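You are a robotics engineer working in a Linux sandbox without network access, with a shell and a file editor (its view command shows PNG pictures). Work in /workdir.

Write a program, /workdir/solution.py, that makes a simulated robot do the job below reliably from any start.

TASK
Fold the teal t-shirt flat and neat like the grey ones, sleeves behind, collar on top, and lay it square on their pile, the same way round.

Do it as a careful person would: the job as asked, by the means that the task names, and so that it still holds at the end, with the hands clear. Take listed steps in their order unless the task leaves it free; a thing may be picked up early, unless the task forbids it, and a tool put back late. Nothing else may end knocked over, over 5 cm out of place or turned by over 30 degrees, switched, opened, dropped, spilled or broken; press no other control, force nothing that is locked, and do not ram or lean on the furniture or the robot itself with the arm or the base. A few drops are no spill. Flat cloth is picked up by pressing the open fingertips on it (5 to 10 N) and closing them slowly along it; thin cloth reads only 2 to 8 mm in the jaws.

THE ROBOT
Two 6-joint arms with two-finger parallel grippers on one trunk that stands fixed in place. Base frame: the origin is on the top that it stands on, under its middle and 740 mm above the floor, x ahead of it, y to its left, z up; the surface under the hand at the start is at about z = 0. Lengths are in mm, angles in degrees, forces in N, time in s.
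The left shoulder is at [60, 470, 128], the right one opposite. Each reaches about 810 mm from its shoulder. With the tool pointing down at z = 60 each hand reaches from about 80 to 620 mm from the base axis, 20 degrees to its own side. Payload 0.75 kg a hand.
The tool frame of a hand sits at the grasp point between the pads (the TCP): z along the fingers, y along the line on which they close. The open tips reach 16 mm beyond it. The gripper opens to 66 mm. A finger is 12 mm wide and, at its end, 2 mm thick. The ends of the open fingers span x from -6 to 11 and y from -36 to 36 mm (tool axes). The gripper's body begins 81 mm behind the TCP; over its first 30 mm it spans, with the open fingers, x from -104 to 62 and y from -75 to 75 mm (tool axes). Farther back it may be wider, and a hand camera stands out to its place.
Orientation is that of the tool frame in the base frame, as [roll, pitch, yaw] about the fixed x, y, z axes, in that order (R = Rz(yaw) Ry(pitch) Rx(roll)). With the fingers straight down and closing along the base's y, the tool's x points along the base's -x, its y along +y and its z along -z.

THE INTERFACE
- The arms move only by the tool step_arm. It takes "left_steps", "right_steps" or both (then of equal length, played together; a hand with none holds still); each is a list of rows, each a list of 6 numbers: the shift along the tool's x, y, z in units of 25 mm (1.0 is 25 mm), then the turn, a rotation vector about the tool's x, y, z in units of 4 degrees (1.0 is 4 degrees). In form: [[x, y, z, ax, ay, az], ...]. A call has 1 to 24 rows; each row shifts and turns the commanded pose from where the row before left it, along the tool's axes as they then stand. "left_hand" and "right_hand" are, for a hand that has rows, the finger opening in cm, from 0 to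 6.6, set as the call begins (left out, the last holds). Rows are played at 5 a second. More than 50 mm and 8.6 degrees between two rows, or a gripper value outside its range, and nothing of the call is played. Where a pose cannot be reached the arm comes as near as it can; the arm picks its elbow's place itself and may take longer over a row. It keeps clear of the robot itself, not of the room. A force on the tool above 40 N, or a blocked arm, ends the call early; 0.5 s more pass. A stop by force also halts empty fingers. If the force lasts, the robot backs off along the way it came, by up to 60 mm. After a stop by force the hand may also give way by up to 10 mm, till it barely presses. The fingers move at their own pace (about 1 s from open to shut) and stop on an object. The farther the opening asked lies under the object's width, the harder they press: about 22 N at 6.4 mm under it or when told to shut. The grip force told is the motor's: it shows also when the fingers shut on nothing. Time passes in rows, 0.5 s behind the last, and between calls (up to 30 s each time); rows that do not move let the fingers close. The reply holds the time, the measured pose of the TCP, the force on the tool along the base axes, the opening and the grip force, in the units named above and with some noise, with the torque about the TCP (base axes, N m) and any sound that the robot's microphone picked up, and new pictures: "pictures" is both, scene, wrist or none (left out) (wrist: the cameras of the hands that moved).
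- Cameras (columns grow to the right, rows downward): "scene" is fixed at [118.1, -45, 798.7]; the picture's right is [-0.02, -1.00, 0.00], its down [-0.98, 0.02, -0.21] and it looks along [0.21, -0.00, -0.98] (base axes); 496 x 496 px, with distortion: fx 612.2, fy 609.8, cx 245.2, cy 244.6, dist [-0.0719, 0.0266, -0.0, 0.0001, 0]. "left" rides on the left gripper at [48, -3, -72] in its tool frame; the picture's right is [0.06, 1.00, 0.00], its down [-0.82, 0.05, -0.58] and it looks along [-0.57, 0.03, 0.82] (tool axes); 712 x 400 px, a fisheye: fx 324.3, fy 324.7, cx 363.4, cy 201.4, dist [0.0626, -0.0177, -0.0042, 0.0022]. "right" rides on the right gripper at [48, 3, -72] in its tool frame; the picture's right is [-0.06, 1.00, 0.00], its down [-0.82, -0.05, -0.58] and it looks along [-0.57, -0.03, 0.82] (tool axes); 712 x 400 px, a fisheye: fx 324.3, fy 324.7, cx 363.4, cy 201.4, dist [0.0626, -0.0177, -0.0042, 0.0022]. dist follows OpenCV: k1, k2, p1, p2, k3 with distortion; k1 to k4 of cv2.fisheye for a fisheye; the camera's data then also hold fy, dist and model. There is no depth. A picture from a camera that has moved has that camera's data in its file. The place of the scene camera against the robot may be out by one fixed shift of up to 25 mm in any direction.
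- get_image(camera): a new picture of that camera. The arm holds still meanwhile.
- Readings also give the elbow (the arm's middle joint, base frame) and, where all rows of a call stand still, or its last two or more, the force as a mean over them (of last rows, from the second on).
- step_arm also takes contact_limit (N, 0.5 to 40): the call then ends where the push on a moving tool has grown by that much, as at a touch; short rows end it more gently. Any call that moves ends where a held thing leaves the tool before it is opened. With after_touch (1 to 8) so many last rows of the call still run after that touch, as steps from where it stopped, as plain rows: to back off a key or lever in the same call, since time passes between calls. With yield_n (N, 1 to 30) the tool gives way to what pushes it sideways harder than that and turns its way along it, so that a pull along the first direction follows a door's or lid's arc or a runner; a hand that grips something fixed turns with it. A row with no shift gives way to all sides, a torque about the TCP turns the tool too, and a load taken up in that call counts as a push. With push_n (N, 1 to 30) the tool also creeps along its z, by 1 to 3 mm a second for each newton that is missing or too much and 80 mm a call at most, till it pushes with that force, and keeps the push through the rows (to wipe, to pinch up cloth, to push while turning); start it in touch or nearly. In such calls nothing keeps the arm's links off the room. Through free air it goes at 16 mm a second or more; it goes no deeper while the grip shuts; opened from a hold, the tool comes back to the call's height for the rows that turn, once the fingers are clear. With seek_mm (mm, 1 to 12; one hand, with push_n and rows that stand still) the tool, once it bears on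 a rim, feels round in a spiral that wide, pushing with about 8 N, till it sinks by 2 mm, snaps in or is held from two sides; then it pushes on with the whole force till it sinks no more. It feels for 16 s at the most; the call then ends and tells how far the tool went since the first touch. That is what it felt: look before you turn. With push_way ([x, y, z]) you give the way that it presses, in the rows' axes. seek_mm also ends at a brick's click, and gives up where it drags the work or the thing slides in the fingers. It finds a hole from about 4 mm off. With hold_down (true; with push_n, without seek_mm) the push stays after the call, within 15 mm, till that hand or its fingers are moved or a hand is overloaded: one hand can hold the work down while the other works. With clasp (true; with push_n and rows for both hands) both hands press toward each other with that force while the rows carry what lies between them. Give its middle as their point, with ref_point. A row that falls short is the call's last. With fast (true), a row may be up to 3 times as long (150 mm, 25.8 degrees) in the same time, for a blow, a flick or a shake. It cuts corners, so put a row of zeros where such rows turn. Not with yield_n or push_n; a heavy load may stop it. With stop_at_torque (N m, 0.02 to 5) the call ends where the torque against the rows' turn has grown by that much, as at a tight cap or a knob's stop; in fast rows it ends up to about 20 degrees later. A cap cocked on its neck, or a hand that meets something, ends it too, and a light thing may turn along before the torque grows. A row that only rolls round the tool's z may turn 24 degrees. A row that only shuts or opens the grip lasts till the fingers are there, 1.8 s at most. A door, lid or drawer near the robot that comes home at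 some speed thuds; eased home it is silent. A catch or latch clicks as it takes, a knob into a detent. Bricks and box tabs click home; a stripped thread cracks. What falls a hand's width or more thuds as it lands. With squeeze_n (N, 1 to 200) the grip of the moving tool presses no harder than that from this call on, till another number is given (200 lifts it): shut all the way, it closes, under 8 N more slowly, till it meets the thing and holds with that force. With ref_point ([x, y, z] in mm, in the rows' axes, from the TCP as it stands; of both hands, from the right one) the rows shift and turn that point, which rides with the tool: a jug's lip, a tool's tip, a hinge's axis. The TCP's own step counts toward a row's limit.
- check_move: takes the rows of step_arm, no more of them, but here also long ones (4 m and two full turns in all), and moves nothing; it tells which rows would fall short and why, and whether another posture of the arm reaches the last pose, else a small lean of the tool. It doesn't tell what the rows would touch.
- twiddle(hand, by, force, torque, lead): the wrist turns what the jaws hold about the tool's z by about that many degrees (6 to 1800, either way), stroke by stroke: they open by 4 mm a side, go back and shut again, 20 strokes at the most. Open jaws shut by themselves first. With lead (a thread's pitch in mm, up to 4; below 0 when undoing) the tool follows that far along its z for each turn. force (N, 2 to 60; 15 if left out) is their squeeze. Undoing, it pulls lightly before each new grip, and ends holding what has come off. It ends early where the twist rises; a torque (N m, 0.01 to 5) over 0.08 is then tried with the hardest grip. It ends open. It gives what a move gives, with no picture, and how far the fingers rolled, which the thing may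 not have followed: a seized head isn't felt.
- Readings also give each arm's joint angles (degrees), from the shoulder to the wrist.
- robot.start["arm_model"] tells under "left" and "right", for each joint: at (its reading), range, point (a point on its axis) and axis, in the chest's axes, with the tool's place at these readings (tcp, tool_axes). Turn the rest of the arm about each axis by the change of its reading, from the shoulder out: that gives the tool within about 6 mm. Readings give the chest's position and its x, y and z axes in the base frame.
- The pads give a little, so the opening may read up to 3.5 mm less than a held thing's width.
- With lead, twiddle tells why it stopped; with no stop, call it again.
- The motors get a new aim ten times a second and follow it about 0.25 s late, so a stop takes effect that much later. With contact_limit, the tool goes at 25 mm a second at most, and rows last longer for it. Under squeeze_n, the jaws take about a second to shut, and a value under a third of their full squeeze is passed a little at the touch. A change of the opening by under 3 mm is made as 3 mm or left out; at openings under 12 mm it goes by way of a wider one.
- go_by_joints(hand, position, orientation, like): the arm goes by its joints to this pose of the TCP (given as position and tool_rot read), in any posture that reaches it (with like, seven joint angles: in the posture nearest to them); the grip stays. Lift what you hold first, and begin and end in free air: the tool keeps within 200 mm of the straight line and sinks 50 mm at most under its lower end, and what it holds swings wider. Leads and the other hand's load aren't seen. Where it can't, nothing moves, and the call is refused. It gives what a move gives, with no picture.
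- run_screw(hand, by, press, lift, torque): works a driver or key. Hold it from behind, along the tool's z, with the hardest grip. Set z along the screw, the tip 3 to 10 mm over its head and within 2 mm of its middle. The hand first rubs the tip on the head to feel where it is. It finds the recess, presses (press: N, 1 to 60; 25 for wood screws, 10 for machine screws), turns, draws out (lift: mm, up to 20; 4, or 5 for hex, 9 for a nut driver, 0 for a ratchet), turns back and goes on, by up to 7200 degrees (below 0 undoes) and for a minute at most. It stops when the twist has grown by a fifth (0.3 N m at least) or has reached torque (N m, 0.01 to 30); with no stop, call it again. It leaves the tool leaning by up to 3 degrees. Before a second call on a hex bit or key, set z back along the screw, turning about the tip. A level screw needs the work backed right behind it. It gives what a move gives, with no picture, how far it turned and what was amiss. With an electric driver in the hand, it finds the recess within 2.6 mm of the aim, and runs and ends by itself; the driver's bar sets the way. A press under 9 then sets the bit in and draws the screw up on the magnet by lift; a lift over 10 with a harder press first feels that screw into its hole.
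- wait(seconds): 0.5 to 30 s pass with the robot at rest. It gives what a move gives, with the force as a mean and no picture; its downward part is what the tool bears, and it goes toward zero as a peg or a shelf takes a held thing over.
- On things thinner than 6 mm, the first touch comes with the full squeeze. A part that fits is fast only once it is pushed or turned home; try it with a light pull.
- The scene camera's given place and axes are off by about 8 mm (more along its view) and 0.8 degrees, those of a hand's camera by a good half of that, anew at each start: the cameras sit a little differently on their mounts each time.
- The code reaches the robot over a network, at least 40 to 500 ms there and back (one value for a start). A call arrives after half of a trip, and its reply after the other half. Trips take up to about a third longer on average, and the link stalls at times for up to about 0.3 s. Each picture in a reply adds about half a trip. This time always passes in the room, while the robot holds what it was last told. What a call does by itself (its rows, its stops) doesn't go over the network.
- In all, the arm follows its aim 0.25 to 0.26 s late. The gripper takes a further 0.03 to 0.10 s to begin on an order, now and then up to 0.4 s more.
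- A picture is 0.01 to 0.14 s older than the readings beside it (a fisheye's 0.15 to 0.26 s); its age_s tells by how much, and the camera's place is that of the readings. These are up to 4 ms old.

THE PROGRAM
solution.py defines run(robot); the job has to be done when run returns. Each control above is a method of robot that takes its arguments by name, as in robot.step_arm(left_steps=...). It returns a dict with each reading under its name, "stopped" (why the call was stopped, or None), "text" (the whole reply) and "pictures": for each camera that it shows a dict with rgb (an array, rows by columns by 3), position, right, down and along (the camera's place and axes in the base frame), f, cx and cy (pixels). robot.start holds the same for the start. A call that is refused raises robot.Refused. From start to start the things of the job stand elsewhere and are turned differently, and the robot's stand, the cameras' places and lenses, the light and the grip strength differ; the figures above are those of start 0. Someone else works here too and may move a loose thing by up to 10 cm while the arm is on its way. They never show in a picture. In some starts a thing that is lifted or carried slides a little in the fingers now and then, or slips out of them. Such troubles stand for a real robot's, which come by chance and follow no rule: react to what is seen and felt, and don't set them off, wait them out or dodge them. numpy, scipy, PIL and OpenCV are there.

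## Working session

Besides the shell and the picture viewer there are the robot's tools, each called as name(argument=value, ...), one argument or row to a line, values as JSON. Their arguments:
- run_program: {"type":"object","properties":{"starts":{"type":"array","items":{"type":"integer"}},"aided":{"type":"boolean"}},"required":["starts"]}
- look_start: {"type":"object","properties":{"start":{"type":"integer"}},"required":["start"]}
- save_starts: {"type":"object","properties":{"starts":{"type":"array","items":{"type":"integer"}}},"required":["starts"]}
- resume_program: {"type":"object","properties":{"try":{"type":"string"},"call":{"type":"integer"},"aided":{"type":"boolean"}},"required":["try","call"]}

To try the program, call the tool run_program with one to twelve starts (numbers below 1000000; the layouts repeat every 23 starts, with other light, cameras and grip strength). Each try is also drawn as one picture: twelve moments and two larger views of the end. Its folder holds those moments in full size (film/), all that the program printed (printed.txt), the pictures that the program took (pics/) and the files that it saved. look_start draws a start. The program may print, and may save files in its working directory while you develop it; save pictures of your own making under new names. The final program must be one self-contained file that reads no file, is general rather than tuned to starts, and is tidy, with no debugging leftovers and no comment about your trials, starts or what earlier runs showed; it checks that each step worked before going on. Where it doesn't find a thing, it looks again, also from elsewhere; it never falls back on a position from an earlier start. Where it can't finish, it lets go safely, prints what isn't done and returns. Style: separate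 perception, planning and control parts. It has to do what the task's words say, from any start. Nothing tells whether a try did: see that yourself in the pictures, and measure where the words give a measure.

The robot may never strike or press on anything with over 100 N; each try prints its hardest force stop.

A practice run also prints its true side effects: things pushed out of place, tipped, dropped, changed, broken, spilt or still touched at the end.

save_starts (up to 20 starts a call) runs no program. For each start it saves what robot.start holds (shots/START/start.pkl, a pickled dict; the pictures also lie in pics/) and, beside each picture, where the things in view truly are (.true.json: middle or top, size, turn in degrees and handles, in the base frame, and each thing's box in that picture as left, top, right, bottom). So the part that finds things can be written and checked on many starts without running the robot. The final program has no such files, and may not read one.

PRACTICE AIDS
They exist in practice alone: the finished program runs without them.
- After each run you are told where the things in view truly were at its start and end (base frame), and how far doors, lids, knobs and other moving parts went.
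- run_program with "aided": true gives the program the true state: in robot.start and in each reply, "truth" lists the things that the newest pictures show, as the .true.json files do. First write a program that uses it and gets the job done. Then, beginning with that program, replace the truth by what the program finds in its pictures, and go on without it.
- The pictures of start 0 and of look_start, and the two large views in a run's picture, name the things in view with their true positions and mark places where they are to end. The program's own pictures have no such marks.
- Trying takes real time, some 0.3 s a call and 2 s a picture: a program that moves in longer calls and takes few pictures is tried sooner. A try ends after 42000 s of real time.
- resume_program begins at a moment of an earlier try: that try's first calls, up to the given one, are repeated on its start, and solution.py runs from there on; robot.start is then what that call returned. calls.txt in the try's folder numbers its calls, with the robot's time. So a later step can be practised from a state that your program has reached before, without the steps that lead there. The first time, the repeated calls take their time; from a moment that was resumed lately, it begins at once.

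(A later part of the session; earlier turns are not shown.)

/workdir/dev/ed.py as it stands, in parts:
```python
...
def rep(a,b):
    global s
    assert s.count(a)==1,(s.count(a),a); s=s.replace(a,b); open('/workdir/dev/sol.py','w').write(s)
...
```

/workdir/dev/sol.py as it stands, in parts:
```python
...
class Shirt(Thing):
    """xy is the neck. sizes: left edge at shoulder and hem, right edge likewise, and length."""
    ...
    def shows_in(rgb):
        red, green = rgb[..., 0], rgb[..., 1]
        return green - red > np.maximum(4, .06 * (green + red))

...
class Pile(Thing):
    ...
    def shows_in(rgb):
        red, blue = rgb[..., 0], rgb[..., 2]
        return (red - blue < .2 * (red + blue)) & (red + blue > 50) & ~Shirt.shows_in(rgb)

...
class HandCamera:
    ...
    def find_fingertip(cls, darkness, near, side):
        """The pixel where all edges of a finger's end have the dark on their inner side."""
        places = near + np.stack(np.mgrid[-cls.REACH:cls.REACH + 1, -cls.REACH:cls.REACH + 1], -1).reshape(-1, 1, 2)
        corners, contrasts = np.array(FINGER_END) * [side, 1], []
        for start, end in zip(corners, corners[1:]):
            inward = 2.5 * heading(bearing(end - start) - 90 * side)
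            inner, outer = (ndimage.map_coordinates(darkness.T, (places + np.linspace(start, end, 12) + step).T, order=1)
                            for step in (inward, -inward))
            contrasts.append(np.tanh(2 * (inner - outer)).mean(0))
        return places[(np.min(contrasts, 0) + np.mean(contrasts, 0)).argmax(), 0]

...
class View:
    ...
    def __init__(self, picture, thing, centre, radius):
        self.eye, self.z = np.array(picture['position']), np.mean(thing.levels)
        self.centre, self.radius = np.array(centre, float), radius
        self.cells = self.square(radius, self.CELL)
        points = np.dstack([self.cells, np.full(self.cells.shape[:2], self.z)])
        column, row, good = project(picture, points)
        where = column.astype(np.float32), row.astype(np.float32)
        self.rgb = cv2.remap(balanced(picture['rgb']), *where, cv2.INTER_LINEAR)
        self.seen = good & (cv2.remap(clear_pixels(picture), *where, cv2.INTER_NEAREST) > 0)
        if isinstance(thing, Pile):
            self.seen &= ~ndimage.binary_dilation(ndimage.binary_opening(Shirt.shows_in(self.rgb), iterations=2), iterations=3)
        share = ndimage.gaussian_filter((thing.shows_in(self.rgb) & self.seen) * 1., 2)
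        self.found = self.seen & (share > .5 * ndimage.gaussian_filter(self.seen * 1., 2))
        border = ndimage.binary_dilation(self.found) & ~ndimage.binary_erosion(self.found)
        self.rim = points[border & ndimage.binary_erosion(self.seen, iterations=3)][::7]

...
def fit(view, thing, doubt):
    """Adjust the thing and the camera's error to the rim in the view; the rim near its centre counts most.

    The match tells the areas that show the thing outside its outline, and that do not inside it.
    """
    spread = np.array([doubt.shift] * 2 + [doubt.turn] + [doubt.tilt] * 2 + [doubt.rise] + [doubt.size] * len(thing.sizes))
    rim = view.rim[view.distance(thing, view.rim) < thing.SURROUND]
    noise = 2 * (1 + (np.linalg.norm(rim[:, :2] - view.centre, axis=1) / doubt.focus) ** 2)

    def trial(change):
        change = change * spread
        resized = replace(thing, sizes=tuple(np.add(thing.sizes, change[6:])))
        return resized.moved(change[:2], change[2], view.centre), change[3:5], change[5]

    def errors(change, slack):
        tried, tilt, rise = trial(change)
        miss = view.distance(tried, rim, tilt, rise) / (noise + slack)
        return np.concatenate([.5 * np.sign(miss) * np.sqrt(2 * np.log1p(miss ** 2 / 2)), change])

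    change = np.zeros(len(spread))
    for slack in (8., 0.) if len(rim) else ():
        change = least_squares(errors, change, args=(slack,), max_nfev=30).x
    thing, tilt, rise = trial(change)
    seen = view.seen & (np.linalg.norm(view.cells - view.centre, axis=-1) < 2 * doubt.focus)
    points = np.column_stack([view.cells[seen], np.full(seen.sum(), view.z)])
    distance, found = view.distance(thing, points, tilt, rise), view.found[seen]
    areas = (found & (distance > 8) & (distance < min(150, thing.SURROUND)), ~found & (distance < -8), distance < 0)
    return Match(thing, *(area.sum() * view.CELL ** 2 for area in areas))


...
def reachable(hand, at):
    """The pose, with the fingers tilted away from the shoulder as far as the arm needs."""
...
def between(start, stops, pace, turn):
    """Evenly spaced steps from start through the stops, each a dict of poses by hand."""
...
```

```bash
cd /workdir && sed -n 520,1020p solution.py
```

```text
class HemTuck(CrossFold):
    """The line is drawn back toward the collar till the hem hangs, and laid down over it again."""
    line = 385.

    def swing(self, along, z, lean):
        return self.hands(along, z, (lean, lean))

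    def lift(self):
        return self.hands(-20, 45)

    def carry(self):
        return [Leg([self.swing(-155, 110, -38)] * 2, 22),
                Leg([self.swing(*stop) for stop in (
                    (-142, 83, -38), (-87, 74, -33), (-37, 51, -28), (2, 14, -22))], 18)]

    def leave(self):
        return [self.swing(22, 70, -10)]


class HalfFold(CrossFold):
    """The line goes in an arc about the tucked end, which draws the upper half over the lower.

    The upper half is laid a little to the right, since the tow draws it to the left.
    """
    line = 228.
    SHEAR = 34.

    def lift(self):
        return self.hands(4, 45)

    def carry(self):
        lower = HemTuck.line - self.line
        stops = []
        for angle in (40, 65, 90, 115, 140, 158, 170):
            along = lower - (lower + 6) * heading(angle)[0]
            stops.append(self.hands(along, 10 + min(lower + 6, 140) * heading(angle)[1],
                                    (np.interp(angle, [40, 130], [0, -22]), 0),
                                    -self.SHEAR * np.clip(along / (2 * lower - 60), 0, 1)))
        return [Leg(stops, 25)]

    def leave(self):
        return [{'right': shifted(self.carry()[-1].stops[-1]['right'], y=-10, z=60)}, {'right': PARKED['right']}]


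Stage = namedtuple('Stage', 'name sizes level fold')
FLAT = Stage('flat', (UNFOLDED,) * 5, 3., LeftSide)
ONE_SIDE = Stage('one side under', (104., 96.) + (UNFOLDED,) * 3, 5., RightSide)
STRIP = Stage('both sides under', (104., 98., 95., 80., UNFOLDED), 7., HemTuck)
TUCKED = Stage('hem under', (105., 102., 98., 80., 385.), 9., HalfFold)
ON_PILE = Stage('on the pile', (108., 102., 104., 80., 228.), PILE_TOP + 14, None)


def unlikeness(match, stage):
    """How badly a fitted shirt agrees with the picture and with the sizes that the stage should have."""
    return misfit(match) + .002 * np.maximum(np.abs(np.subtract(match.thing.sizes, stage.sizes)) - 15, 0).sum()


def edge_offset(packet, pile):
    """The most by which a side of the packet lies off that side of the pile."""
    corners = [(u, side * v) for u in (SHOULDER, packet.sizes[4]) for side, v in zip((1, -1), packet.edges(u))]
    corners = pile.local(np.array([packet.point(u, v) for u, v in corners + [(-12, 0)]]))
    half = np.array([PILE_LENGTH, PILE_WIDTH]) / 2
    return np.abs([corners.max(0) - half, corners.min(0) + half]).max()


def trailing(corners, yaw):
    """Steps along a polyline for the packet's far left corner, with the yaw that the packet takes on.

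    Like a trailer, it swings till its middle follows the corner.
    """
    corner_angle, swing_length = 41., 145.
    marks = np.append(0, np.cumsum(np.linalg.norm(np.diff(corners, axis=0), axis=1)))
    along = np.linspace(0, marks[-1], int(np.ceil(marks[-1] / 20)) + 1)
    points = np.column_stack([np.interp(along, marks, column) for column in np.transpose(corners)])
    steps = []
    for step, point in zip(np.diff(points, axis=0), points[1:]):
        settled = bearing(step) - corner_angle
        remains = np.tan(np.radians(yaw - settled) / 2) * np.exp(-np.linalg.norm(step) / swing_length)
        yaw = settled + 2 * np.degrees(np.arctan(remains))
        steps.append((point, yaw))
    return steps


def towing(xy, z, yaw):
    return pose(xy, z, yaw - 90, 0, -20)


def tow_end(pile):
    """Where the pinched corner of the packet belongs."""
    return pile.point(PILE_LENGTH / 2 - 17, PILE_WIDTH / 2 - 8)


def tow_way(start, pile, skew=0.):
    """The steps that draw the packet over the pile's edge, on a way so bowed that it ends square on top."""
    end = tow_end(pile)
    middle, aside = (start.xy + end) / 2, np.linalg.norm(end - start.xy) * heading(bearing(end - start.xy) + 90)
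    ways = [trailing([start.xy, middle + bow * aside, end], start.yaw) for bow in np.linspace(-.25, .25, 51)]
    way = min(ways, key=lambda steps: abs(wrapped(steps[-1][1] + skew - pile.yaw - 2)))
    if abs(wrapped(way[-1][1] - pile.yaw)) > 12:
        raise Unfinished('the pile is turned so that the shirt cannot be drawn square onto it')
    return [Tow(xy, min(start.z + 12.5 * step, PILE_TOP + 56, PILE_TOP + 12 + 9 * (len(way) - step)), yaw)
            for step, (xy, yaw) in enumerate(way)]


def tow_skew(packet, at):
    """How far the packet is turned beyond the planned yaw, by where the middle of its shoulders trails the hand."""
    usual_angle, lasting_share = 24., .75
    left, right = packet.edges(SHOULDER)
    angle = bearing(at.xy - packet.point(SHOULDER, (left - right) / 2)) - at.yaw
    return np.clip(lasting_share * wrapped(angle - usual_angle), -6, 6)


def overview(xy):
    """The left hand's pose for a look down at xy."""
    return pose(np.add(xy, (-10, 85)), 300, -90, -18)


def lookouts(pile):
    """From where the left hand sees the pile's top, and the right hand the pile with the way up to it."""
    x, y = pile.xy
    back = max(190, y - 170)
    return {'left': overview(pile.xy), 'right': pose((x - 135, y - back), 265, -90, -bearing((265, back + 185)))}


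# ---------------------------------------------------------------------------------------------
# Control
# ---------------------------------------------------------------------------------------------

WIDE, AJAR = 66., 26.                   # finger openings
PRESS, SQUEEZE = 9., 20.                # N on the cloth, from above and between the fingers


def between(start, stops, pace, turn):
    """Evenly spaced steps from start through the stops, each a dict of poses by hand."""
    steps = []
    for stop in stops:
        turns = {hand: Rotation.from_matrix(start[hand].axes.T @ to.axes).as_rotvec() for hand, to in stop.items()}
        count = max(1, *(int(np.ceil(max(np.linalg.norm(to.tip - start[hand].tip) / pace,
                                         np.degrees(np.linalg.norm(turns[hand])) / turn))) for hand, to in stop.items()))
        steps += [{hand: Pose(start[hand].tip + share * (to.tip - start[hand].tip),
                              start[hand].axes @ Rotation.from_rotvec(share * turns[hand]).as_matrix())
                   for hand, to in stop.items()} for share in np.arange(1, count + 1) / count]
        start = stop
    return steps


def row(start, end):
    shift = end.tip - start.tip - TCP_TO_TIP * (end.axes[:, 2] - start.axes[:, 2])
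    turn = Rotation.from_matrix(start.axes.T @ end.axes).as_rotvec(degrees=True)
    return [float(value) for value in (*(start.axes.T @ shift / 25), *(turn / 4))]


class Arms:
    """Moves the hands through poses. The rows are relative, so it keeps track of what is commanded."""

    def __init__(self, robot):
        self.robot, self.reading = robot, robot.start
        self.aim = {hand: self.measured(hand, rounding=5) for hand in HANDS}

    def measured(self, hand, rounding=.1):
        angles = rounding * np.round(np.array(self.reading[f'{hand}_tool_rot']) / rounding)
        axes = Rotation.from_euler('xyz', angles, degrees=True).as_matrix()
        return Pose(np.array(self.reading[f'{hand}_position']) + TCP_TO_TIP * axes[:, 2], axes)

    def gap(self, hand):
        return self.reading[f'{hand}_finger_gap']

    def holds(self, hand):
        return ONE_LAYER <= self.gap(hand) < AJAR / 2

    def support(self, hand):
        return self.reading[f'{hand}_force'][2]

    def picture(self, camera):
        return self.robot.get_image(camera=camera)['pictures'][camera]

    def move(self, stops, pace=46, rest=0, opening=None, **options):
        """Go through the stops at pace mm a row. A call that ends early is taken up where the hands are."""
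        hands = list(stops[0])
        wanted = [{hand: reachable(hand, to) for hand, to in step.items()} for step in between(self.aim, stops, pace, 8)]
        wanted += wanted[-1:] * rest
        if opening is not None:
            options.update({f'{hand}_hand': opening / 10 for hand in hands})
        setbacks = 0
        while wanted:
            wanted = between(self.aim, wanted, 47, 8.4)
            steps, wanted = wanted[:24], wanted[24:]
            rows = {f'{hand}_steps': [row(one[hand], other[hand]) for one, other in zip([self.aim] + steps, steps)]
                    for hand in hands}
            self.reading = {**self.reading, **self.robot.step_arm(**rows, **options)}
            self.aim.update(steps[-1])
            trouble = self.reading['stopped'] or next(
                (words for words in ('out of reach', 'short by') if words in self.reading['text']), None)
            if trouble:
                self.aim.update({hand: self.measured(hand) for hand in hands})
                setbacks += 1
                if setbacks > 5 or 'force' in trouble or 'blocked' in trouble:
                    raise Blocked(f'a move was stopped: {trouble}')
                away = np.array([sum(np.linalg.norm(step[hand].tip - self.aim[hand].tip) for hand in hands)
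                                 for step in steps])
                wanted = steps[np.flatnonzero(away < away.min() + 1)[-1] + 1:] + wanted

    def stay(self, hands, rows, **options):
        self.move([{hand: self.aim[hand] for hand in hands}] * rows, **options)

    def settle(self, stop):
        """Move by what the readings lack of the stop: the soft joints leave the hands short of their aim."""
        self.aim.update({hand: Pose(self.measured(hand).tip, self.aim[hand].axes) for hand in stop})
        self.move([stop], pace=15)

    def pinch(self, grips, cloth_top, opening):
        """Press the open fingertips on the cloth till they are felt to bear, and close them along it."""
        self.move([{hand: above(grip, cloth_top + 12) for hand, grip in grips.items()}], pace=15, opening=opening)
        self.settle({hand: above(grip, cloth_top + 5) for hand, grip in grips.items()})
        idle = {hand: self.support(hand) for hand in grips}
        for _ in range(3):
            self.stay(idle, 6, push_n=PRESS)
            idle = {hand: force for hand, force in idle.items() if self.support(hand) - force < .6 * PRESS}
            if not idle:
                break
        self.stroke(grips, 0)

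    def stroke(self, hands, opening):
        """Move the pressed fingers along the cloth. The aim then lies deeper than they do."""
        self.move([{hand: shifted(self.aim[hand], z=.1 * step) for hand in hands} for step in range(1, 7)],
                  opening=opening, squeeze_n=SQUEEZE)
        for hand in hands:
            axes = self.aim[hand].axes
            self.aim[hand] = Pose(self.measured(hand).tip + 12 * axes[:, 2], axes)

    def let_go(self, hands):
        self.stay(hands, 1, opening=AJAR)

    def rise(self, hands, by=60):
        self.move([{hand: shifted(self.aim[hand], z=by) for hand in hands}], pace=30)


# ---------------------------------------------------------------------------------------------
# The job
# ---------------------------------------------------------------------------------------------

class Moved(Unfinished):
    """A thing is not where it was seen."""


class Lost(Unfinished):
    """A hand has no cloth in it."""


class Job:
    def __init__(self, robot):
        self.arms = Arms(robot)
        self.cameras, self.turns = {}, {}
        self.motif = self.pile = None

    def hand_picture(self, hand):
        """A picture from this hand, with its camera's place corrected by the first one that it took."""
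        shot = self.arms.picture(hand), self.arms.measured(hand), self.arms.gap(hand)
        if hand not in self.cameras:
            self.cameras[hand] = HandCamera(*shot)
        return self.cameras[hand].corrected(*shot)

    def look(self, stop):
        """Go there with open fingers, and return the pictures of those hands."""
        self.arms.move([stop], rest=2, opening=WIDE)
        return {hand: self.hand_picture(hand) for hand in stop}

    def model(self, stage, yaw):
        return Shirt(np.zeros(2), yaw, stage.sizes, (stage.level,), self.motif)

    def table_pictures(self):
        """Pictures of the table, first from the fixed camera and then from each hand."""
        self.arms.move([PARKED], rest=1)
        for _ in range(2):
            yield 'scene', self.arms.picture('scene')
        for hand, side in zip(HANDS, (1, -1)):
            picture = self.look({hand: camera_on((300, -100, 0), 450, -90 * side, 70)})[hand]
            self.arms.move([PARKED])
            yield hand, picture

    def survey(self):
        """Find the shirt, and which stage it is at."""
        for camera, picture in self.table_pictures():
            view = View(picture, self.model(FLAT, 0.), (300, 0), 480)
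            if view.found.sum() * view.CELL ** 2 < 20000:
                continue
            matches = []
            for stage in (FLAT, ONE_SIDE, STRIP, TUCKED):
                shirt = self.model(stage, 90.)
                shirt = shirt.moved(view.cells[view.found].mean(0) - shirt.point(230, 0))
                shirt = search(view, shirt, 130, range(-180, 180, 6) if stage is FLAT else range(-30, 31, 6))
                matches.append((fit(view, shirt, FROM_AFAR if camera == 'scene' else FROM_ABOVE), stage))
            match, stage = min(matches, key=lambda entry: unlikeness(*entry))
            if unlikeness(match, stage) < .1:
                if stage is FLAT:
                    self.motif = read_motif(view, match.thing)
                return stage, replace(match.thing, yaw=wrapped(match.thing.yaw), motif=self.motif)
        raise Unfinished('the shirt is not seen lying flat')

    def close_look(self, hand, picture, thing, reach=0):
        """The thing as it lies under this hand; with a reach, it is first searched for that far round."""
        view = View(picture, thing, self.arms.measured(hand).tip[:2], 150)
        match = fit(view, search(view, thing, reach, [0]) if reach else thing, FROM_NEAR)
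        if misfit(match) >= .25:
            raise Moved('a thing is not where it was seen')
        return match.thing

    def by_its_print(self, shirt):
        """The shirt, shifted to where a close look finds its print: the fixed camera may be centimetres out."""
        for _ in range(3 if shirt.motif else 0):
            spot = shirt.point(*shirt.motif.middle())
            picture = self.look({'right': pose(spot + [10, 0], 60, 0)})['right']
            shift = self.close_look('right', picture, shirt, 54).point(*shirt.motif.middle()) - spot
            shirt = shirt.moved(shift)
            if np.linalg.norm(shift) < 15:
                break
        return shirt

    def home_in(self, fold, seen, hands):
        """Hover over the grips and correct them by each hand's own picture, till the hands are over them."""
        plan = fold(seen)
        for _ in range(3):
            hovering = {hand: above(plan.grips[hand], fold.cloth_top + 38) for hand in hands}
            for hand, picture in self.look(hovering).items():
                seen[hand] = self.close_look(hand, picture, seen[hand])
            plan = fold(seen)
            if all(np.linalg.norm(plan.grips[hand].xy - hovering[hand].tip[:2]) < 15 for hand in hands):
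                return plan
        raise Moved('the shirt does not stay where it is seen')

    def take_hold(self, fold, shirt):
        """Pinch the fold's line and lift it a little. A hand that gets too little cloth, or loses it, tries again."""
        seen = dict.fromkeys(('scene', *HANDS), self.by_its_print(shirt))
        self.arms.rise(['right'], 50)
        self.arms.move(fold(seen).approach(), opening=WIDE)
        empty = HANDS
        for pinch in fold.pinches:
            plan = self.home_in(fold, seen, empty)
            self.arms.pinch({hand: plan.grips[hand] for hand in empty}, fold.cloth_top, pinch.opening)
            empty = [hand for hand in empty if self.arms.gap(hand) < pinch.least_gap]
            if empty:
                self.arms.stroke(empty, pinch.opening)
            else:
                self.arms.move([plan.lift()], pace=30)
                empty = [hand for hand in HANDS if self.arms.gap(hand) < min(pinch.least_gap, TWO_LAYERS)]
                if not empty:
                    return plan
                self.arms.move([{hand: above(plan.grips[hand], fold.cloth_top + (50 if hand in empty else 8))
                                 for hand in HANDS}], pace=20)
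            self.arms.rise(empty, 70)
        raise Lost('the fingers do not get hold of the cloth')

    def carry(self, stops, pace):
        self.arms.move(stops, pace)
        if not all(self.arms.holds(hand) for hand in stops[0]):
            raise Lost('the cloth slipped out of the fingers')

    def make(self, fold, shirt):
        """Make the fold; the hands are still shut at its end."""
        plan = self.take_hold(fold, shirt)
        for leg in plan.carry():
            self.carry(*leg)
        return plan

    def pile_from_above(self, spot):
        picture = self.look({'left': overview(spot)})['left']
        pile = Pile(np.array(spot, float), 0.)
        pile = search(View(picture, pile, spot, 330), pile, 240, range(-90, 90, 6))
        view = View(picture, pile, pile.xy, 180)
        match = fit(view, collar_forward(view, pile), FROM_ABOVE)
        return match.thing if misfit(match) < .3 and match.area > .5 * PILE_LENGTH * PILE_WIDTH else None

    def by_its_corners(self, pile):
        """The pile as close looks of the left hand find it at its two left corners."""
        corners = []
        try:
            for u in (-PILE_LENGTH / 2 + 30, PILE_LENGTH / 2 - 10):
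                hovering = towing(pile.point(u, PILE_WIDTH / 2 - 17), PILE_TOP + 45, pile.yaw)
                pile = self.close_look('left', self.look({'left': hovering})['left'], pile, 48)
                corners.append(pile.point(u, PILE_WIDTH / 2))
        finally:
            self.arms.rise(['left'], 80)
        return pile.moved(0., wrapped(bearing(corners[1] - corners[0]) - pile.yaw), corners[1])

    def find_pile(self):
        """Find the pile, and align both hands' cameras by it at their lookouts."""
        for spot in ((420, 440), (420, 440), (380, 640), (420, 240)):
            seen = self.pile_from_above(spot)
            if seen and np.linalg.norm(seen.xy - spot) > 40:
                seen = self.pile_from_above(seen.xy)
            if not seen:
                continue
            with suppress(Moved):
                self.pile = self.by_its_corners(seen)
                self.turns = {hand: camera_turn(picture, self.pile)
                              for hand, picture in self.look(lookouts(self.pile)).items()}
                self.arms.move([PARKED])
                if self.turns['left'] is not None:
                    return
        raise Unfinished('the pile of grey shirts is not found')

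    def from_lookout(self, hand):
        return aligned(self.look({hand: lookouts(self.pile)[hand]})[hand], self.turns[hand])

    def seen_skew(self, at):
        """The packet's skew in tow, by the right hand's look at its collar end, which still lies on the table."""
        if self.turns['right'] is None:
            return 0.
        packet = replace(self.model(ON_PILE, at.yaw), levels=(TUCKED.level,))
        packet = packet.moved(at.xy - packet.point(195, 75))
        view = View(self.from_lookout('right'), packet, packet.xy, 150)
        match = fit(view, search(view, packet, 48, range(-12, 13, 6)), ALIGNED)
        return tow_skew(match.thing, at) if misfit(match) < .15 else 0.

    def pile_shift(self):
        """How far the pile's corner, seen past the cloth in the left hand, lies from where it was found."""
        picture = self.hand_picture('left')
        for reach in (36, 108):
            with suppress(Moved):
                return tow_end(self.close_look('left', picture, self.pile, reach)) - tow_end(self.pile)
        return np.zeros(2)

    def tow(self, yaw):
        """The left hand, which holds the packet's corner, draws it onto the pile. Returns how far the pile gave way.

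        The way is planned anew as the packet begins to climb. Where the top grey shirt slides along a little,
        the packet is laid between it and the rest of the pile.
        """
        way = tow_way(Tow(self.arms.measured('left').tip[:2], 35., yaw), self.pile)[:-9]
        if not way:
            raise Unfinished('the pile is too near for the shirt to be drawn onto it')
        self.carry([{'left': towing(*step)} for step in way], 30)
        skew = self.seen_skew(way[-1]._replace(xy=self.arms.measured('left').tip[:2]))
        way = tow_way(way[-1], self.pile, skew)
        self.carry([{'left': towing(*step)} for step in way[:-2]], 30)
        shift = self.pile_shift()
        self.arms.move([{'left': shifted(towing(*way[-1]), *(shift - np.clip(shift / 3, -6, 6)))}], pace=20)
        self.arms.let_go(['left'])
        self.arms.move([{'left': shifted(self.arms.aim['left'], x=10, z=70)}], pace=30)
        return shift

    def inspect(self, pile):
        """Compare the packet's outline with the pile's."""
        packet = self.model(ON_PILE, pile.yaw)
        packet = packet.moved(pile.xy - packet.point(ON_PILE.sizes[4] / 2, 0))
        view = View(self.from_lookout('left'), packet, pile.xy, 240)
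        if not view.found.any():
            raise Unfinished('the shirt is not seen on the pile')
        match = fit(view, search(view, packet, 100, range(-30, 31, 6)), ALIGNED._replace(focus=np.inf))
        if misfit(match) > .05:
            raise Unfinished('the shirt lies on the pile, but is not folded square')
        if (offset := edge_offset(match.thing, pile)) > NEAT:
            raise Unfinished(f"the shirt lies on the pile, but {offset:.0f} mm off the pile's edge")

    def withdraw(self):
        """Set down what is held, let go and draw the hands clear."""
        lowered = {hand: shifted(aim, z=PILE_TOP + 25 - aim.tip[2]) for hand, aim in self.arms.aim.items()
                   if self.arms.holds(hand) and aim.tip[2] > PILE_TOP + 25}
        if lowered:
            with suppress(Blocked):
                self.arms.move([lowered], pace=25)
        self.arms.let_go(HANDS)
        self.arms.rise(HANDS)

    def fold(self):
        """Make each fold that the pictures show to be due. After the last one the left hand keeps its hold."""
        for _ in range(10):
            stage, shirt = self.survey()
            try:
                if stage is TUCKED:
                    self.find_pile()
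                plan = self.make(stage.fold, shirt)
                leaving = plan.leave()
                self.arms.let_go(leaving[0])
                self.arms.move(leaving)
                if stage is TUCKED:
                    return plan.yaw
            except (Moved, Lost, Blocked):
                self.withdraw()
        raise Unfinished('the folds do not hold')

    def do(self):
        self.look(dict(self.arms.aim))
        yaw = self.fold()
        shift = self.tow(yaw)
        self.inspect(self.pile.moved(shift))


def run(robot):
    job = Job(robot)
    try:
        job.do()
        print('The shirt is folded and lies on the pile.')
    except (Unfinished, robot.Refused) as trouble:
        print(f'Not done: {trouble}.')
        try:
            job.withdraw()
        except (Unfinished, robot.Refused):
            print('The hands could not be drawn clear.')
```

```bash
cd /workdir && cat >> tmp/slab.txt <<E
059 208 5 3 0
059 209 2 1 0
059 210 1 0 0
059 211 2 1 0
059 212 11 8 -2
059 213 5 4 0
059 214 2 1 0
059 215 1 0 0
059 216 1 0 0
059 217 14 11 -2
059 218 1 0 0
059 219 5 3 0
E
python3 dev/ev2.py 059; ls runs | tail -15; ls keep | tail
```

```text
059    208 near   4 far   4 left  -4 right   3 250x215 turn  3 | near  103 -111 far   96  -98 | out  7  8 | drag  5 ok
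059    209 near   3 far  11 left   5 right  -4 249x217 turn  4 | near  113 -103 far  107  -93 | out  6  4 | drag  2 ok
059    210 near   9 far   1 left   1 right   7 254x224 turn  0 | near  107 -115 far  103  -96 | out  8 12 | drag  1 ok
059    211 near   0 far   9 left   0 right   6 246x209 turn  4 | near   97 -113 far  108  -94 | out  4  3 | drag  2 ok
059    212 near  14 far  -4 left   5 right   7 253x227 turn  0 | near  111 -113 far  112 -106 | out  3  3 | drag 13 ok
059    213 near   9 far   6 left   0 right   0 259x212 turn  1 | near  103 -107 far  107  -96 | out  4  3 | drag  6 ok
059    214 near   7 far   4 left  14 right  -8 253x221 turn  0 | near  122  -99 far  121  -95 | out  3  1 | drag  2 ok
059    215 near  -3 far  17 left  15 right  -9 256x221 turn  0 | near  121  -94 far  121  -94 | out  2  2 | drag  1 ok
059    216 near   2 far   4 left  16 right  -4 249x226 turn  0 | near  124 -102 far  108 -100 | out  5  6 | drag  1 ok
059    217 near  13 far   0 left   4 right   7 255x227 turn -1 | near  111 -115 far  106 -114 | out  4  3 | drag 17 ok
059    218 near  16 far  -6 left  10 right   5 251x223 turn -2 | near  117 -105 far  105 -108 | out  4  4 | drag  1 ok
059    219 near   2 far   7 left  11 right  -3 251x222 turn  0 | near  119 -104 far  107 -101 | out  4  3 | drag  5 ok
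mean [   6.    4.    7.    1.  253.  221.    1.  112. -107.  108. -100.    5.
    5.] 
sd   [6. 6. 7. 6. 3. 6. 2. 8. 6. 7. 6. 2. 3.]
058_start204
058_start206
058_start207
059_start208
059_start209
059_start210
059_start211
059_start212
059_start213
059_start214
059_start215
059_start216
059_start217
059_start218
059_start219
059_start210
059_start211
059_start212
059_start213
059_start214
059_start215
059_start216
059_start217
059_start218
059_start219
```

```bash
cd /workdir && awk 'length>120{print FILENAME": "FNR": "length}' dev/sol.py; cat dev/ed.py; cat dev/mk.sh; ls dev; cat dev/x_skew.py; cat dev/fake.py | head -80
```

```text
dev/sol.py: 192: 121
dev/sol.py: 237: 127
dev/sol.py: 287: 123
dev/sol.py: 660: 121
dev/sol.py: 701: 121
s=open('/workdir/dev/sol.py').read()
def rep(a,b):
    global s
    assert s.count(a)==1,(s.count(a),a); s=s.replace(a,b); open('/workdir/dev/sol.py','w').write(s)
def span(a,b,new):
    global s
    assert s.count(a)==1,(s.count(a),a); i=s.index(a); j=s.index(b,i+1); s=s[:i]+new+s[j:]; open('/workdir/dev/sol.py','w').write(s)
#!/bin/bash
cd /workdir; cat dev/sol.py dev/har.py $1 > solution.py
all.sh
b.sh
c1.py
dry.py
e1.py
e10.py
e11.py
e12.py
e13.py
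e14.py
e15.py
e16.py
e17.py
e18.py
e19.py
e2.py
e20.py
e21.py
e22.py
e23.py
e24.py
e25.py
e26.py
e27.py
e3.py
e4.py
e5.py
e6.py
e7.py
e8.py
e9.py
ed.py
ev.py
ev2.py
f1.py
fake.py
g1.py
g2.py
grid.py
har.py
hem.py
k.py
keep.py
last.sh
lib.py
mk.sh
mont.py
ops.py
ops2.py
ortho.py
ov.py
pt.py
res.py
rv.py
sc.sh
shear.py
side.py
sol.py
sol_047.py
sol_048.py
sol_055.py
sol_059.py
sum.py
sv.py
t1.py
t2.py
t3.py
tr.py
trip.sh
tw.py
v.sh
w1.py
w2.py
x1.py
x2.py
x3.py
x_skew.py
x_watch.py

_ts = tow_skew
def tow_skew(packet, at):
    s = _ts(packet, at); log(f'SKEW {s:.1f}'); log('STATION 9'); return s
_tw = tow_way
def tow_way(start, pile, skew=0.):
    w = _tw(start, pile, skew); log('WAY', [[*s.xy.round().tolist(), float(s.z), round(float(s.yaw), 1)] for s in w], 'START', start.xy.round().tolist(), round(start.yaw, 1), 'PILE', pile.xy.round(1).tolist(), round(pile.yaw, 1)); return w
_insp = Job.inspect
def _inspect(self, *a):
    try: _insp(self, *a)
    finally: self.hand_picture('right'); log('STATION', -1)
Job.inspect = _inspect
"""dry run with drawn pictures: S=start python3 dev/fake.py"""
import sys, json, pickle, os, numpy as np, cv2
from scipy.spatial.transform import Rotation as Rot
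os.makedirs('/workdir/tmp/fake',exist_ok=True); os.chdir('/workdir/tmp/fake'); os.system('rm -f *.jpg')
import types; M=types.ModuleType('solution'); sys.modules['solution']=M; exec(open('/workdir/solution.py').read(),M.__dict__)
L={}; exec(open('/workdir/dev/lib.py').read(),L)
class Fake:
    class Refused(Exception): pass
    def __init__(s,start=int(os.environ.get('S',13))):
        s.start=pickle.load(open(f'/workdir/shots/{start}/start.pkl','rb'))
        T=json.load(open(f'/workdir/shots/{start}/pics/000_left.true.json'))['things']
        n,a,l,_,yaw=L['shirt_frame'](T[0]); P=([t['centre'] for t in T if 'grey' in t['name']]+[[430,408,31]])[0]
        c=M.DistanceMap.cells(); s.motif=M.DistanceMap((abs(c[...,0]-207)<25)&(abs(c[...,1])<22))
        s.shirt=M.Shirt(n,yaw,M.FLAT.sizes,(3,),s.motif); s.pile=M.Pile(np.array(P[:2],float),1.); s.k=0
        s.p={h:(np.array(s.start[h+'_position']),L['tool'](0)) for h in M.HANDS}; s.t=0; s.gap={h:66 for h in M.HANDS}; s.far=False
    def reply(s):
        r=dict(s.start); r['clock']=round(s.t,1); r['text']='clock'
        for h,(p,R) in s.p.items(): r[h+'_position']=list(p.round(1)); r[h+'_tool_rot']=list(Rot.from_matrix(R).as_euler('xyz',degrees=True)); r[h+'_finger_gap']=s.gap[h]
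        return r
    def step_arm(s,**k):
        n=0;o=''
        for h in s.p:
            if h+'_hand' in k:
                assert h+'_steps' in k
                if h=='left' and s.gap[h]<9 and k[h+'_hand']>1 and s.far:
                    s.k+=1; s.far=False
                    st,xy,yaw=[(M.ONE_SIDE,(250,-348),92),(M.STRIP,(262,-348),92),(M.TUCKED,(262,-328),93),(M.ON_PILE,s.pile.point(-112,float(os.environ.get('E',0))),1),(M.ON_PILE,s.pile.point(-112,0),1)][min(4,s.k-1)]
                    s.shirt=M.Shirt(np.array(xy,float),yaw,st.sizes,(st.level,),s.motif)
                s.gap[h]=max(6.6 if np.random.rand()>float(os.environ.get('MISS',0)) else 0,k[h+'_hand']*10)
            p,R=s.p[h]; Q=[]; cl=999; po=999; assert len(k.get(h+'_steps',[0]))in range(1,25)
            for row in k.get(h+'_steps',[]):
                row=np.array(row); assert np.linalg.norm(row[:3])<=2.001 and np.linalg.norm(row[3:])<=2.15,row
                p=p+R@row[:3]*25; R=R@Rot.from_rotvec(row[3:]*4,degrees=True).as_matrix(); Q.append(L['joints'](h,p,R)); at=M.Pose(p+16*R[:,2],R)
                cl=min(cl,(at.tip+M.GRIPPER_CORNERS@R.T)[:,2].min()); po=min(po,M.mast_clearance(h,at))
                if h=='left' and s.gap[h]<9 and (at.tip[2]>80 or s.k>=4): s.far=True
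            s.p[h]=(p,R); n=max(n,len(Q))
            if Q and (np.abs(Q)[:,3].max()>160 or np.max(Q,0)[4]>118 or np.abs(Q)[:,5].max()>165 or cl<30 or po<40): o+=f" {h[0]} j5 {np.abs(Q)[:,3].max():.0f} j6 {np.max(Q,0)[4]:.0f} j7 {np.min(Q,0)[5]:.0f}..{np.max(Q,0)[5]:.0f} clear {cl:.0f} pole {po:.0f}"
        s.t+=n*.2+.6
        if o: print('WARN',o)
        return s.reply()
    def get_image(s,camera):
        c=dict(s.start['pictures'][camera]); E=Rot.from_rotvec([.5,-.4,.4],degrees=True).as_matrix(); eye=c['position']+[22,-15,8]
        if camera!='scene':
            p0=np.array(s.start[camera+'_position']); R0=L['rpy'](s.start[camera+'_tool_rot']); p,R=s.p[camera]; D=R@R0.T
            c['position']=p+D@(c['position']-p0)
            for a in('right','down','along'): c[a]=D@c[a]
            E=Rot.from_rotvec([3,-2.5,2],degrees=True).as_matrix(); tip=p+16*R[:,2]; cs=R@np.array([4,-5,3]); eye=tip+E@(c['position']+cs-tip)+[0,0,3]
            print('    true uv',s.shirt.local(tip[:2]).round(),s.pile.local(tip[:2]).round())
        H,W=c['rgb'].shape[:2]; v,u=np.mgrid[:H,:W]; x=(u-c['cx'])/c['f']; y=(v-c['cy'])/c['fy']; r=np.hypot(x,y)+1e-9; k=c['dist']
        t=np.linspace(0,1.4 if camera!='scene' else .7,300); rr=t*np.polyval([*k[3::-1],1],t*t) if camera!='scene' else np.tan(t)*np.polyval([k[1],k[0],1],np.tan(t)**2)
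        th=np.interp(r,rr,t); d=np.stack([np.sin(th)*x/r,np.sin(th)*y/r,np.cos(th)],-1)@np.array([c['right'],c['down'],c['along']])@E.T
        hit=lambda z:eye[:2]+d[...,:2]*(z-eye[2])/np.minimum(d[...,2:],-1e-3)
        im=np.zeros((H,W,3),np.uint8); im[:]=(150,125,65)
        for z in (5,20,38): im[s.pile.distance(hit(z))<0]=(95,95,95)
        q=s.pile.local(hit(41)); im[(abs(np.hypot(q[...,0]+115,q[...,1])-60)<2)&(q[...,0]>-115)]=(70,70,70)
        z=s.shirt.levels[0]; im[M.replace(s.shirt,motif=None).distance(hit(z))<0]=(190,180,160); im[s.shirt.distance(hit(z))<0]=(60,95,97)
        if camera!='scene':
            g=s.gap[camera]; T=np.column_stack(M.project({**c,'position':c['position']+cs},tip+np.array([[11,-g/2,0],[11,g/2,0]])@R.T)[:2])
            for t,sd in zip(T,(-1,1)): cv2.fillPoly(im,[(t+np.array(M.FINGER_END+[(40,300),(400,300),(400,70),(170,70)])*[sd,1]).astype(np.int32)],(30,28,28))
        c['rgb']=im; r=s.reply(); r['pictures']={camera:c}; return r
    def wait(s,**k): return s.reply()
M.run(Fake())
```

```bash
cd /workdir && PYTHONPATH=dev python3 - <<'E'
from ed import *
rep("""            inner, outer = (ndimage.map_coordinates(darkness.T, (places + np.linspace(start, end, 12) + step).T, order=1)
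                            for step in (inward, -inward))
""","""            edge = places + np.linspace(start, end, 12)
            inner, outer = (ndimage.map_coordinates(darkness.T, (edge + step).T, order=1) for step in (inward, -inward))
""")
rep("""            self.seen &= ~ndimage.binary_dilation(ndimage.binary_opening(Shirt.shows_in(self.rgb), iterations=2), iterations=3)
""","""            covered = ndimage.binary_opening(Shirt.shows_in(self.rgb), iterations=2)
            self.seen &= ~ndimage.binary_dilation(covered, iterations=3)
""")
rep("""    spread = np.array([doubt.shift] * 2 + [doubt.turn] + [doubt.tilt] * 2 + [doubt.rise] + [doubt.size] * len(thing.sizes))
""","""    spread = np.repeat([doubt.shift, doubt.turn, doubt.tilt, doubt.rise, doubt.size], [2, 1, 2, 1, len(thing.sizes)])
""")
rep("""        count = max(1, *(int(np.ceil(max(np.linalg.norm(to.tip - start[hand].tip) / pace,
                                         np.degrees(np.linalg.norm(turns[hand])) / turn))) for hand, to in stop.items()))
""","""        distance = max(np.linalg.norm(to.tip - start[hand].tip) for hand, to in stop.items())
        angle = max(np.degrees(np.linalg.norm(vector)) for vector in turns.values())
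        count = int(np.ceil(max(1, distance / pace, angle / turn)))
""")
rep("""        wanted = [{hand: reachable(hand, to) for hand, to in step.items()} for step in between(self.aim, stops, pace, 8)]
""","""        wanted = [{hand: reachable(hand, to) for hand, to in step.items()}
                  for step in between(self.aim, stops, pace, 8)]
""")
E
awk 'length>120{print FILENAME": "FNR": "length}' dev/sol.py; cat dev/har.py; dev/mk.sh; S=22 MISS=.1 timeout 500 python3 dev/fake.py 2>&1 | tail -8; cp dev/sol.py solution.py
```

```text
# ======================= development harness (not part of the final program) =======================
import builtins, sys, time, traceback, pickle
_LOG = sys.stdout if 'fake' in sys.argv[0] else open('log.txt', 'w')
def log(*a): builtins.print(*a, file=_LOG, flush=True)
_S = dict(n=0, pic=0, t0=time.time(), job=None, truth=None)
def _who():
    names = [f.name for f in traceback.extract_stack() if not f.name.startswith(('_', '<')) and f.name not in ('run', 'do', 'move', 'call', 'main', 'stay')]
    return '/'.join(names[-2:])
def _truth(r):
    o = []
    for t in r.get('truth', []):
        if 'grey' in t['name']: o.append(f"GREY {t['centre']} {t['yaw']}")
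        elif t['name'].startswith('teal'): o.append('TRUTH ' + str({k: v for k, v in t.items() if k not in ('name', 'box')}).replace('.0,', ',').replace('.0]', ']'))
    for l in sorted(o):
        if l not in (_S['truth'] or []): log('   ', l)
    if o: _S['truth'] = o
class _Spy:
    def __init__(s, r): s.r = r; s.start = r.start; s.Refused = r.Refused; _truth(r.start)
    def __getattr__(s, name):
        def call(**k):
            r = getattr(s.r, name)(**k); _S['n'] += 1
            o = f"[{_S['n']}] {_who()} {name if name != 'step_arm' else len(k.get('left_steps') or k.get('right_steps'))} t={r.get('clock')} rt={time.time() - _S['t0']:.0f}"
            if name == 'step_arm':
                for h in HANDS:
                    if h + '_steps' in k:
                        R = Rotation.from_euler('xyz', r[h + '_tool_rot'], degrees=True).as_matrix()
                        o += f" | {h[0]} {np.round(np.array(r[h + '_position']) + 16 * R[:, 2]).astype(int)} F={np.round(r[h + '_force']).astype(int)} gap={r[h + '_finger_gap']} gf={r[h + '_gripper_force']} sl={np.degrees(R[2, 1]):.1f} M={np.array(r[h + '_moment']) @ R[:, 0]:.2f}"
                for ln in r.get('text', '').split('\n'):
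                    if not ln.startswith(('left_', 'right_', 'clock', 'chest', 'left joints', 'right joints')): o += '\n    TEXT ' + ln[:300]
            log(o); _truth(r); return r
        return call
_fit = fit
def fit(view, thing, doubt):
    m = _fit(view, thing, doubt); t = m.thing; _S['pic'] += 1
    log(f"    FIT {_S['pic']} {type(t).__name__} xy={t.xy.round()} yaw={t.yaw:.1f} sizes={[round(v) for v in t.sizes]} spill={m.spill:.0f} lack={m.lack:.0f} area={m.area:.0f} mis={misfit(m):.3f}")
    if misfit(m) < .06 or 'survey' not in _who():
        im = np.clip(view.rgb[:, :, ::-1] * np.where(view.seen, 1.25, .6)[..., None], 0, 255).astype(np.uint8)
        P = np.dstack([view.cells, np.full(view.cells.shape[:2], view.z)]).reshape(-1, 3)
        ins = (view.distance(t, P) < 0).reshape(view.seen.shape)
        im[view.found & ~ndimage.binary_erosion(view.found)] = (255, 255, 255); im[ins & ~ndimage.binary_erosion(ins, border_value=1)] = (0, 0, 255)
        c = len(im) // 2; im = im[::-1, ::-1].copy(); cv2.drawMarker(im, (c, c), (0, 255, 255), 0, 8)
        cv2.imwrite(f"fit{_S['pic']:03d}_{_S['n']:03d}_{_who().split('/')[0]}.jpg", im)
    return m
_close = Job.close_look
def _close_look(self, hand, picture, thing, *a):
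    t = _close(self, hand, picture, thing, *a); c = self.arms.measured(hand).tip[:2]
    log(f"    NEAR {hand} tip at uv={t.local(c).round()} expected {thing.local(c).round()}"); return t
Job.close_look = _close_look
_eo = edge_offset
def edge_offset(packet, pile):
    e = _eo(packet, pile); log(f'    OFFSET {e:.0f} neck {pile.local(packet.xy).round()} yaw {wrapped(packet.yaw - pile.yaw):.1f}'); return e
_hc = HandCamera.__init__
def _hc_init(self, *a): _hc(self, *a); log('    CAMERA', self.shift.round(1))
HandCamera.__init__ = _hc_init
def _variant():
    import fcntl, os
    if _LOG is sys.stdout: return os.environ.get('V', '')
    with open('/workdir/tmp/queue.txt', 'r+') as f:
        fcntl.flock(f, fcntl.LOCK_EX); L = f.read().split('\n'); f.seek(0); f.truncate(); f.write('\n'.join(L[1:]))
    return L[0]
_run = run
def run(robot):
    v = _variant()
    if v: log('VARIANT', v); print('variant', v); exec(v, globals())
    try: _run(_Spy(robot))
    except Exception: log(traceback.format_exc()); raise
[141] tow/let_go 1 t=199.4 rt=13 | l [529 605  73] F=[1 0 0] gap=26.0 gf=0.0 sl=-19.6 M=0.02
[142] tow 3 t=200.6 rt=13 | l [539 605 144] F=[1 0 0] gap=26.0 gf=0.0 sl=-6.3 M=0.02
[143] from_lookout/look 7 t=202.6 rt=13 | l [415 589 311] F=[1 0 0] gap=66.0 gf=0.0 sl=-0.0 M=0.02
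    true uv [99. 82.] [-13.  82.]
[144] hand_picture/picture get_image t=202.6 rt=13
    FIT 49 Shirt xy=[317. 504.] yaw=0.7 sizes=[108, 103, 103, 79, 225] spill=0 lack=0 area=40424 mis=0.000
    OFFSET 8 neck [-111.    1.] yaw -0.0
The shirt is folded and lies on the pile.
```

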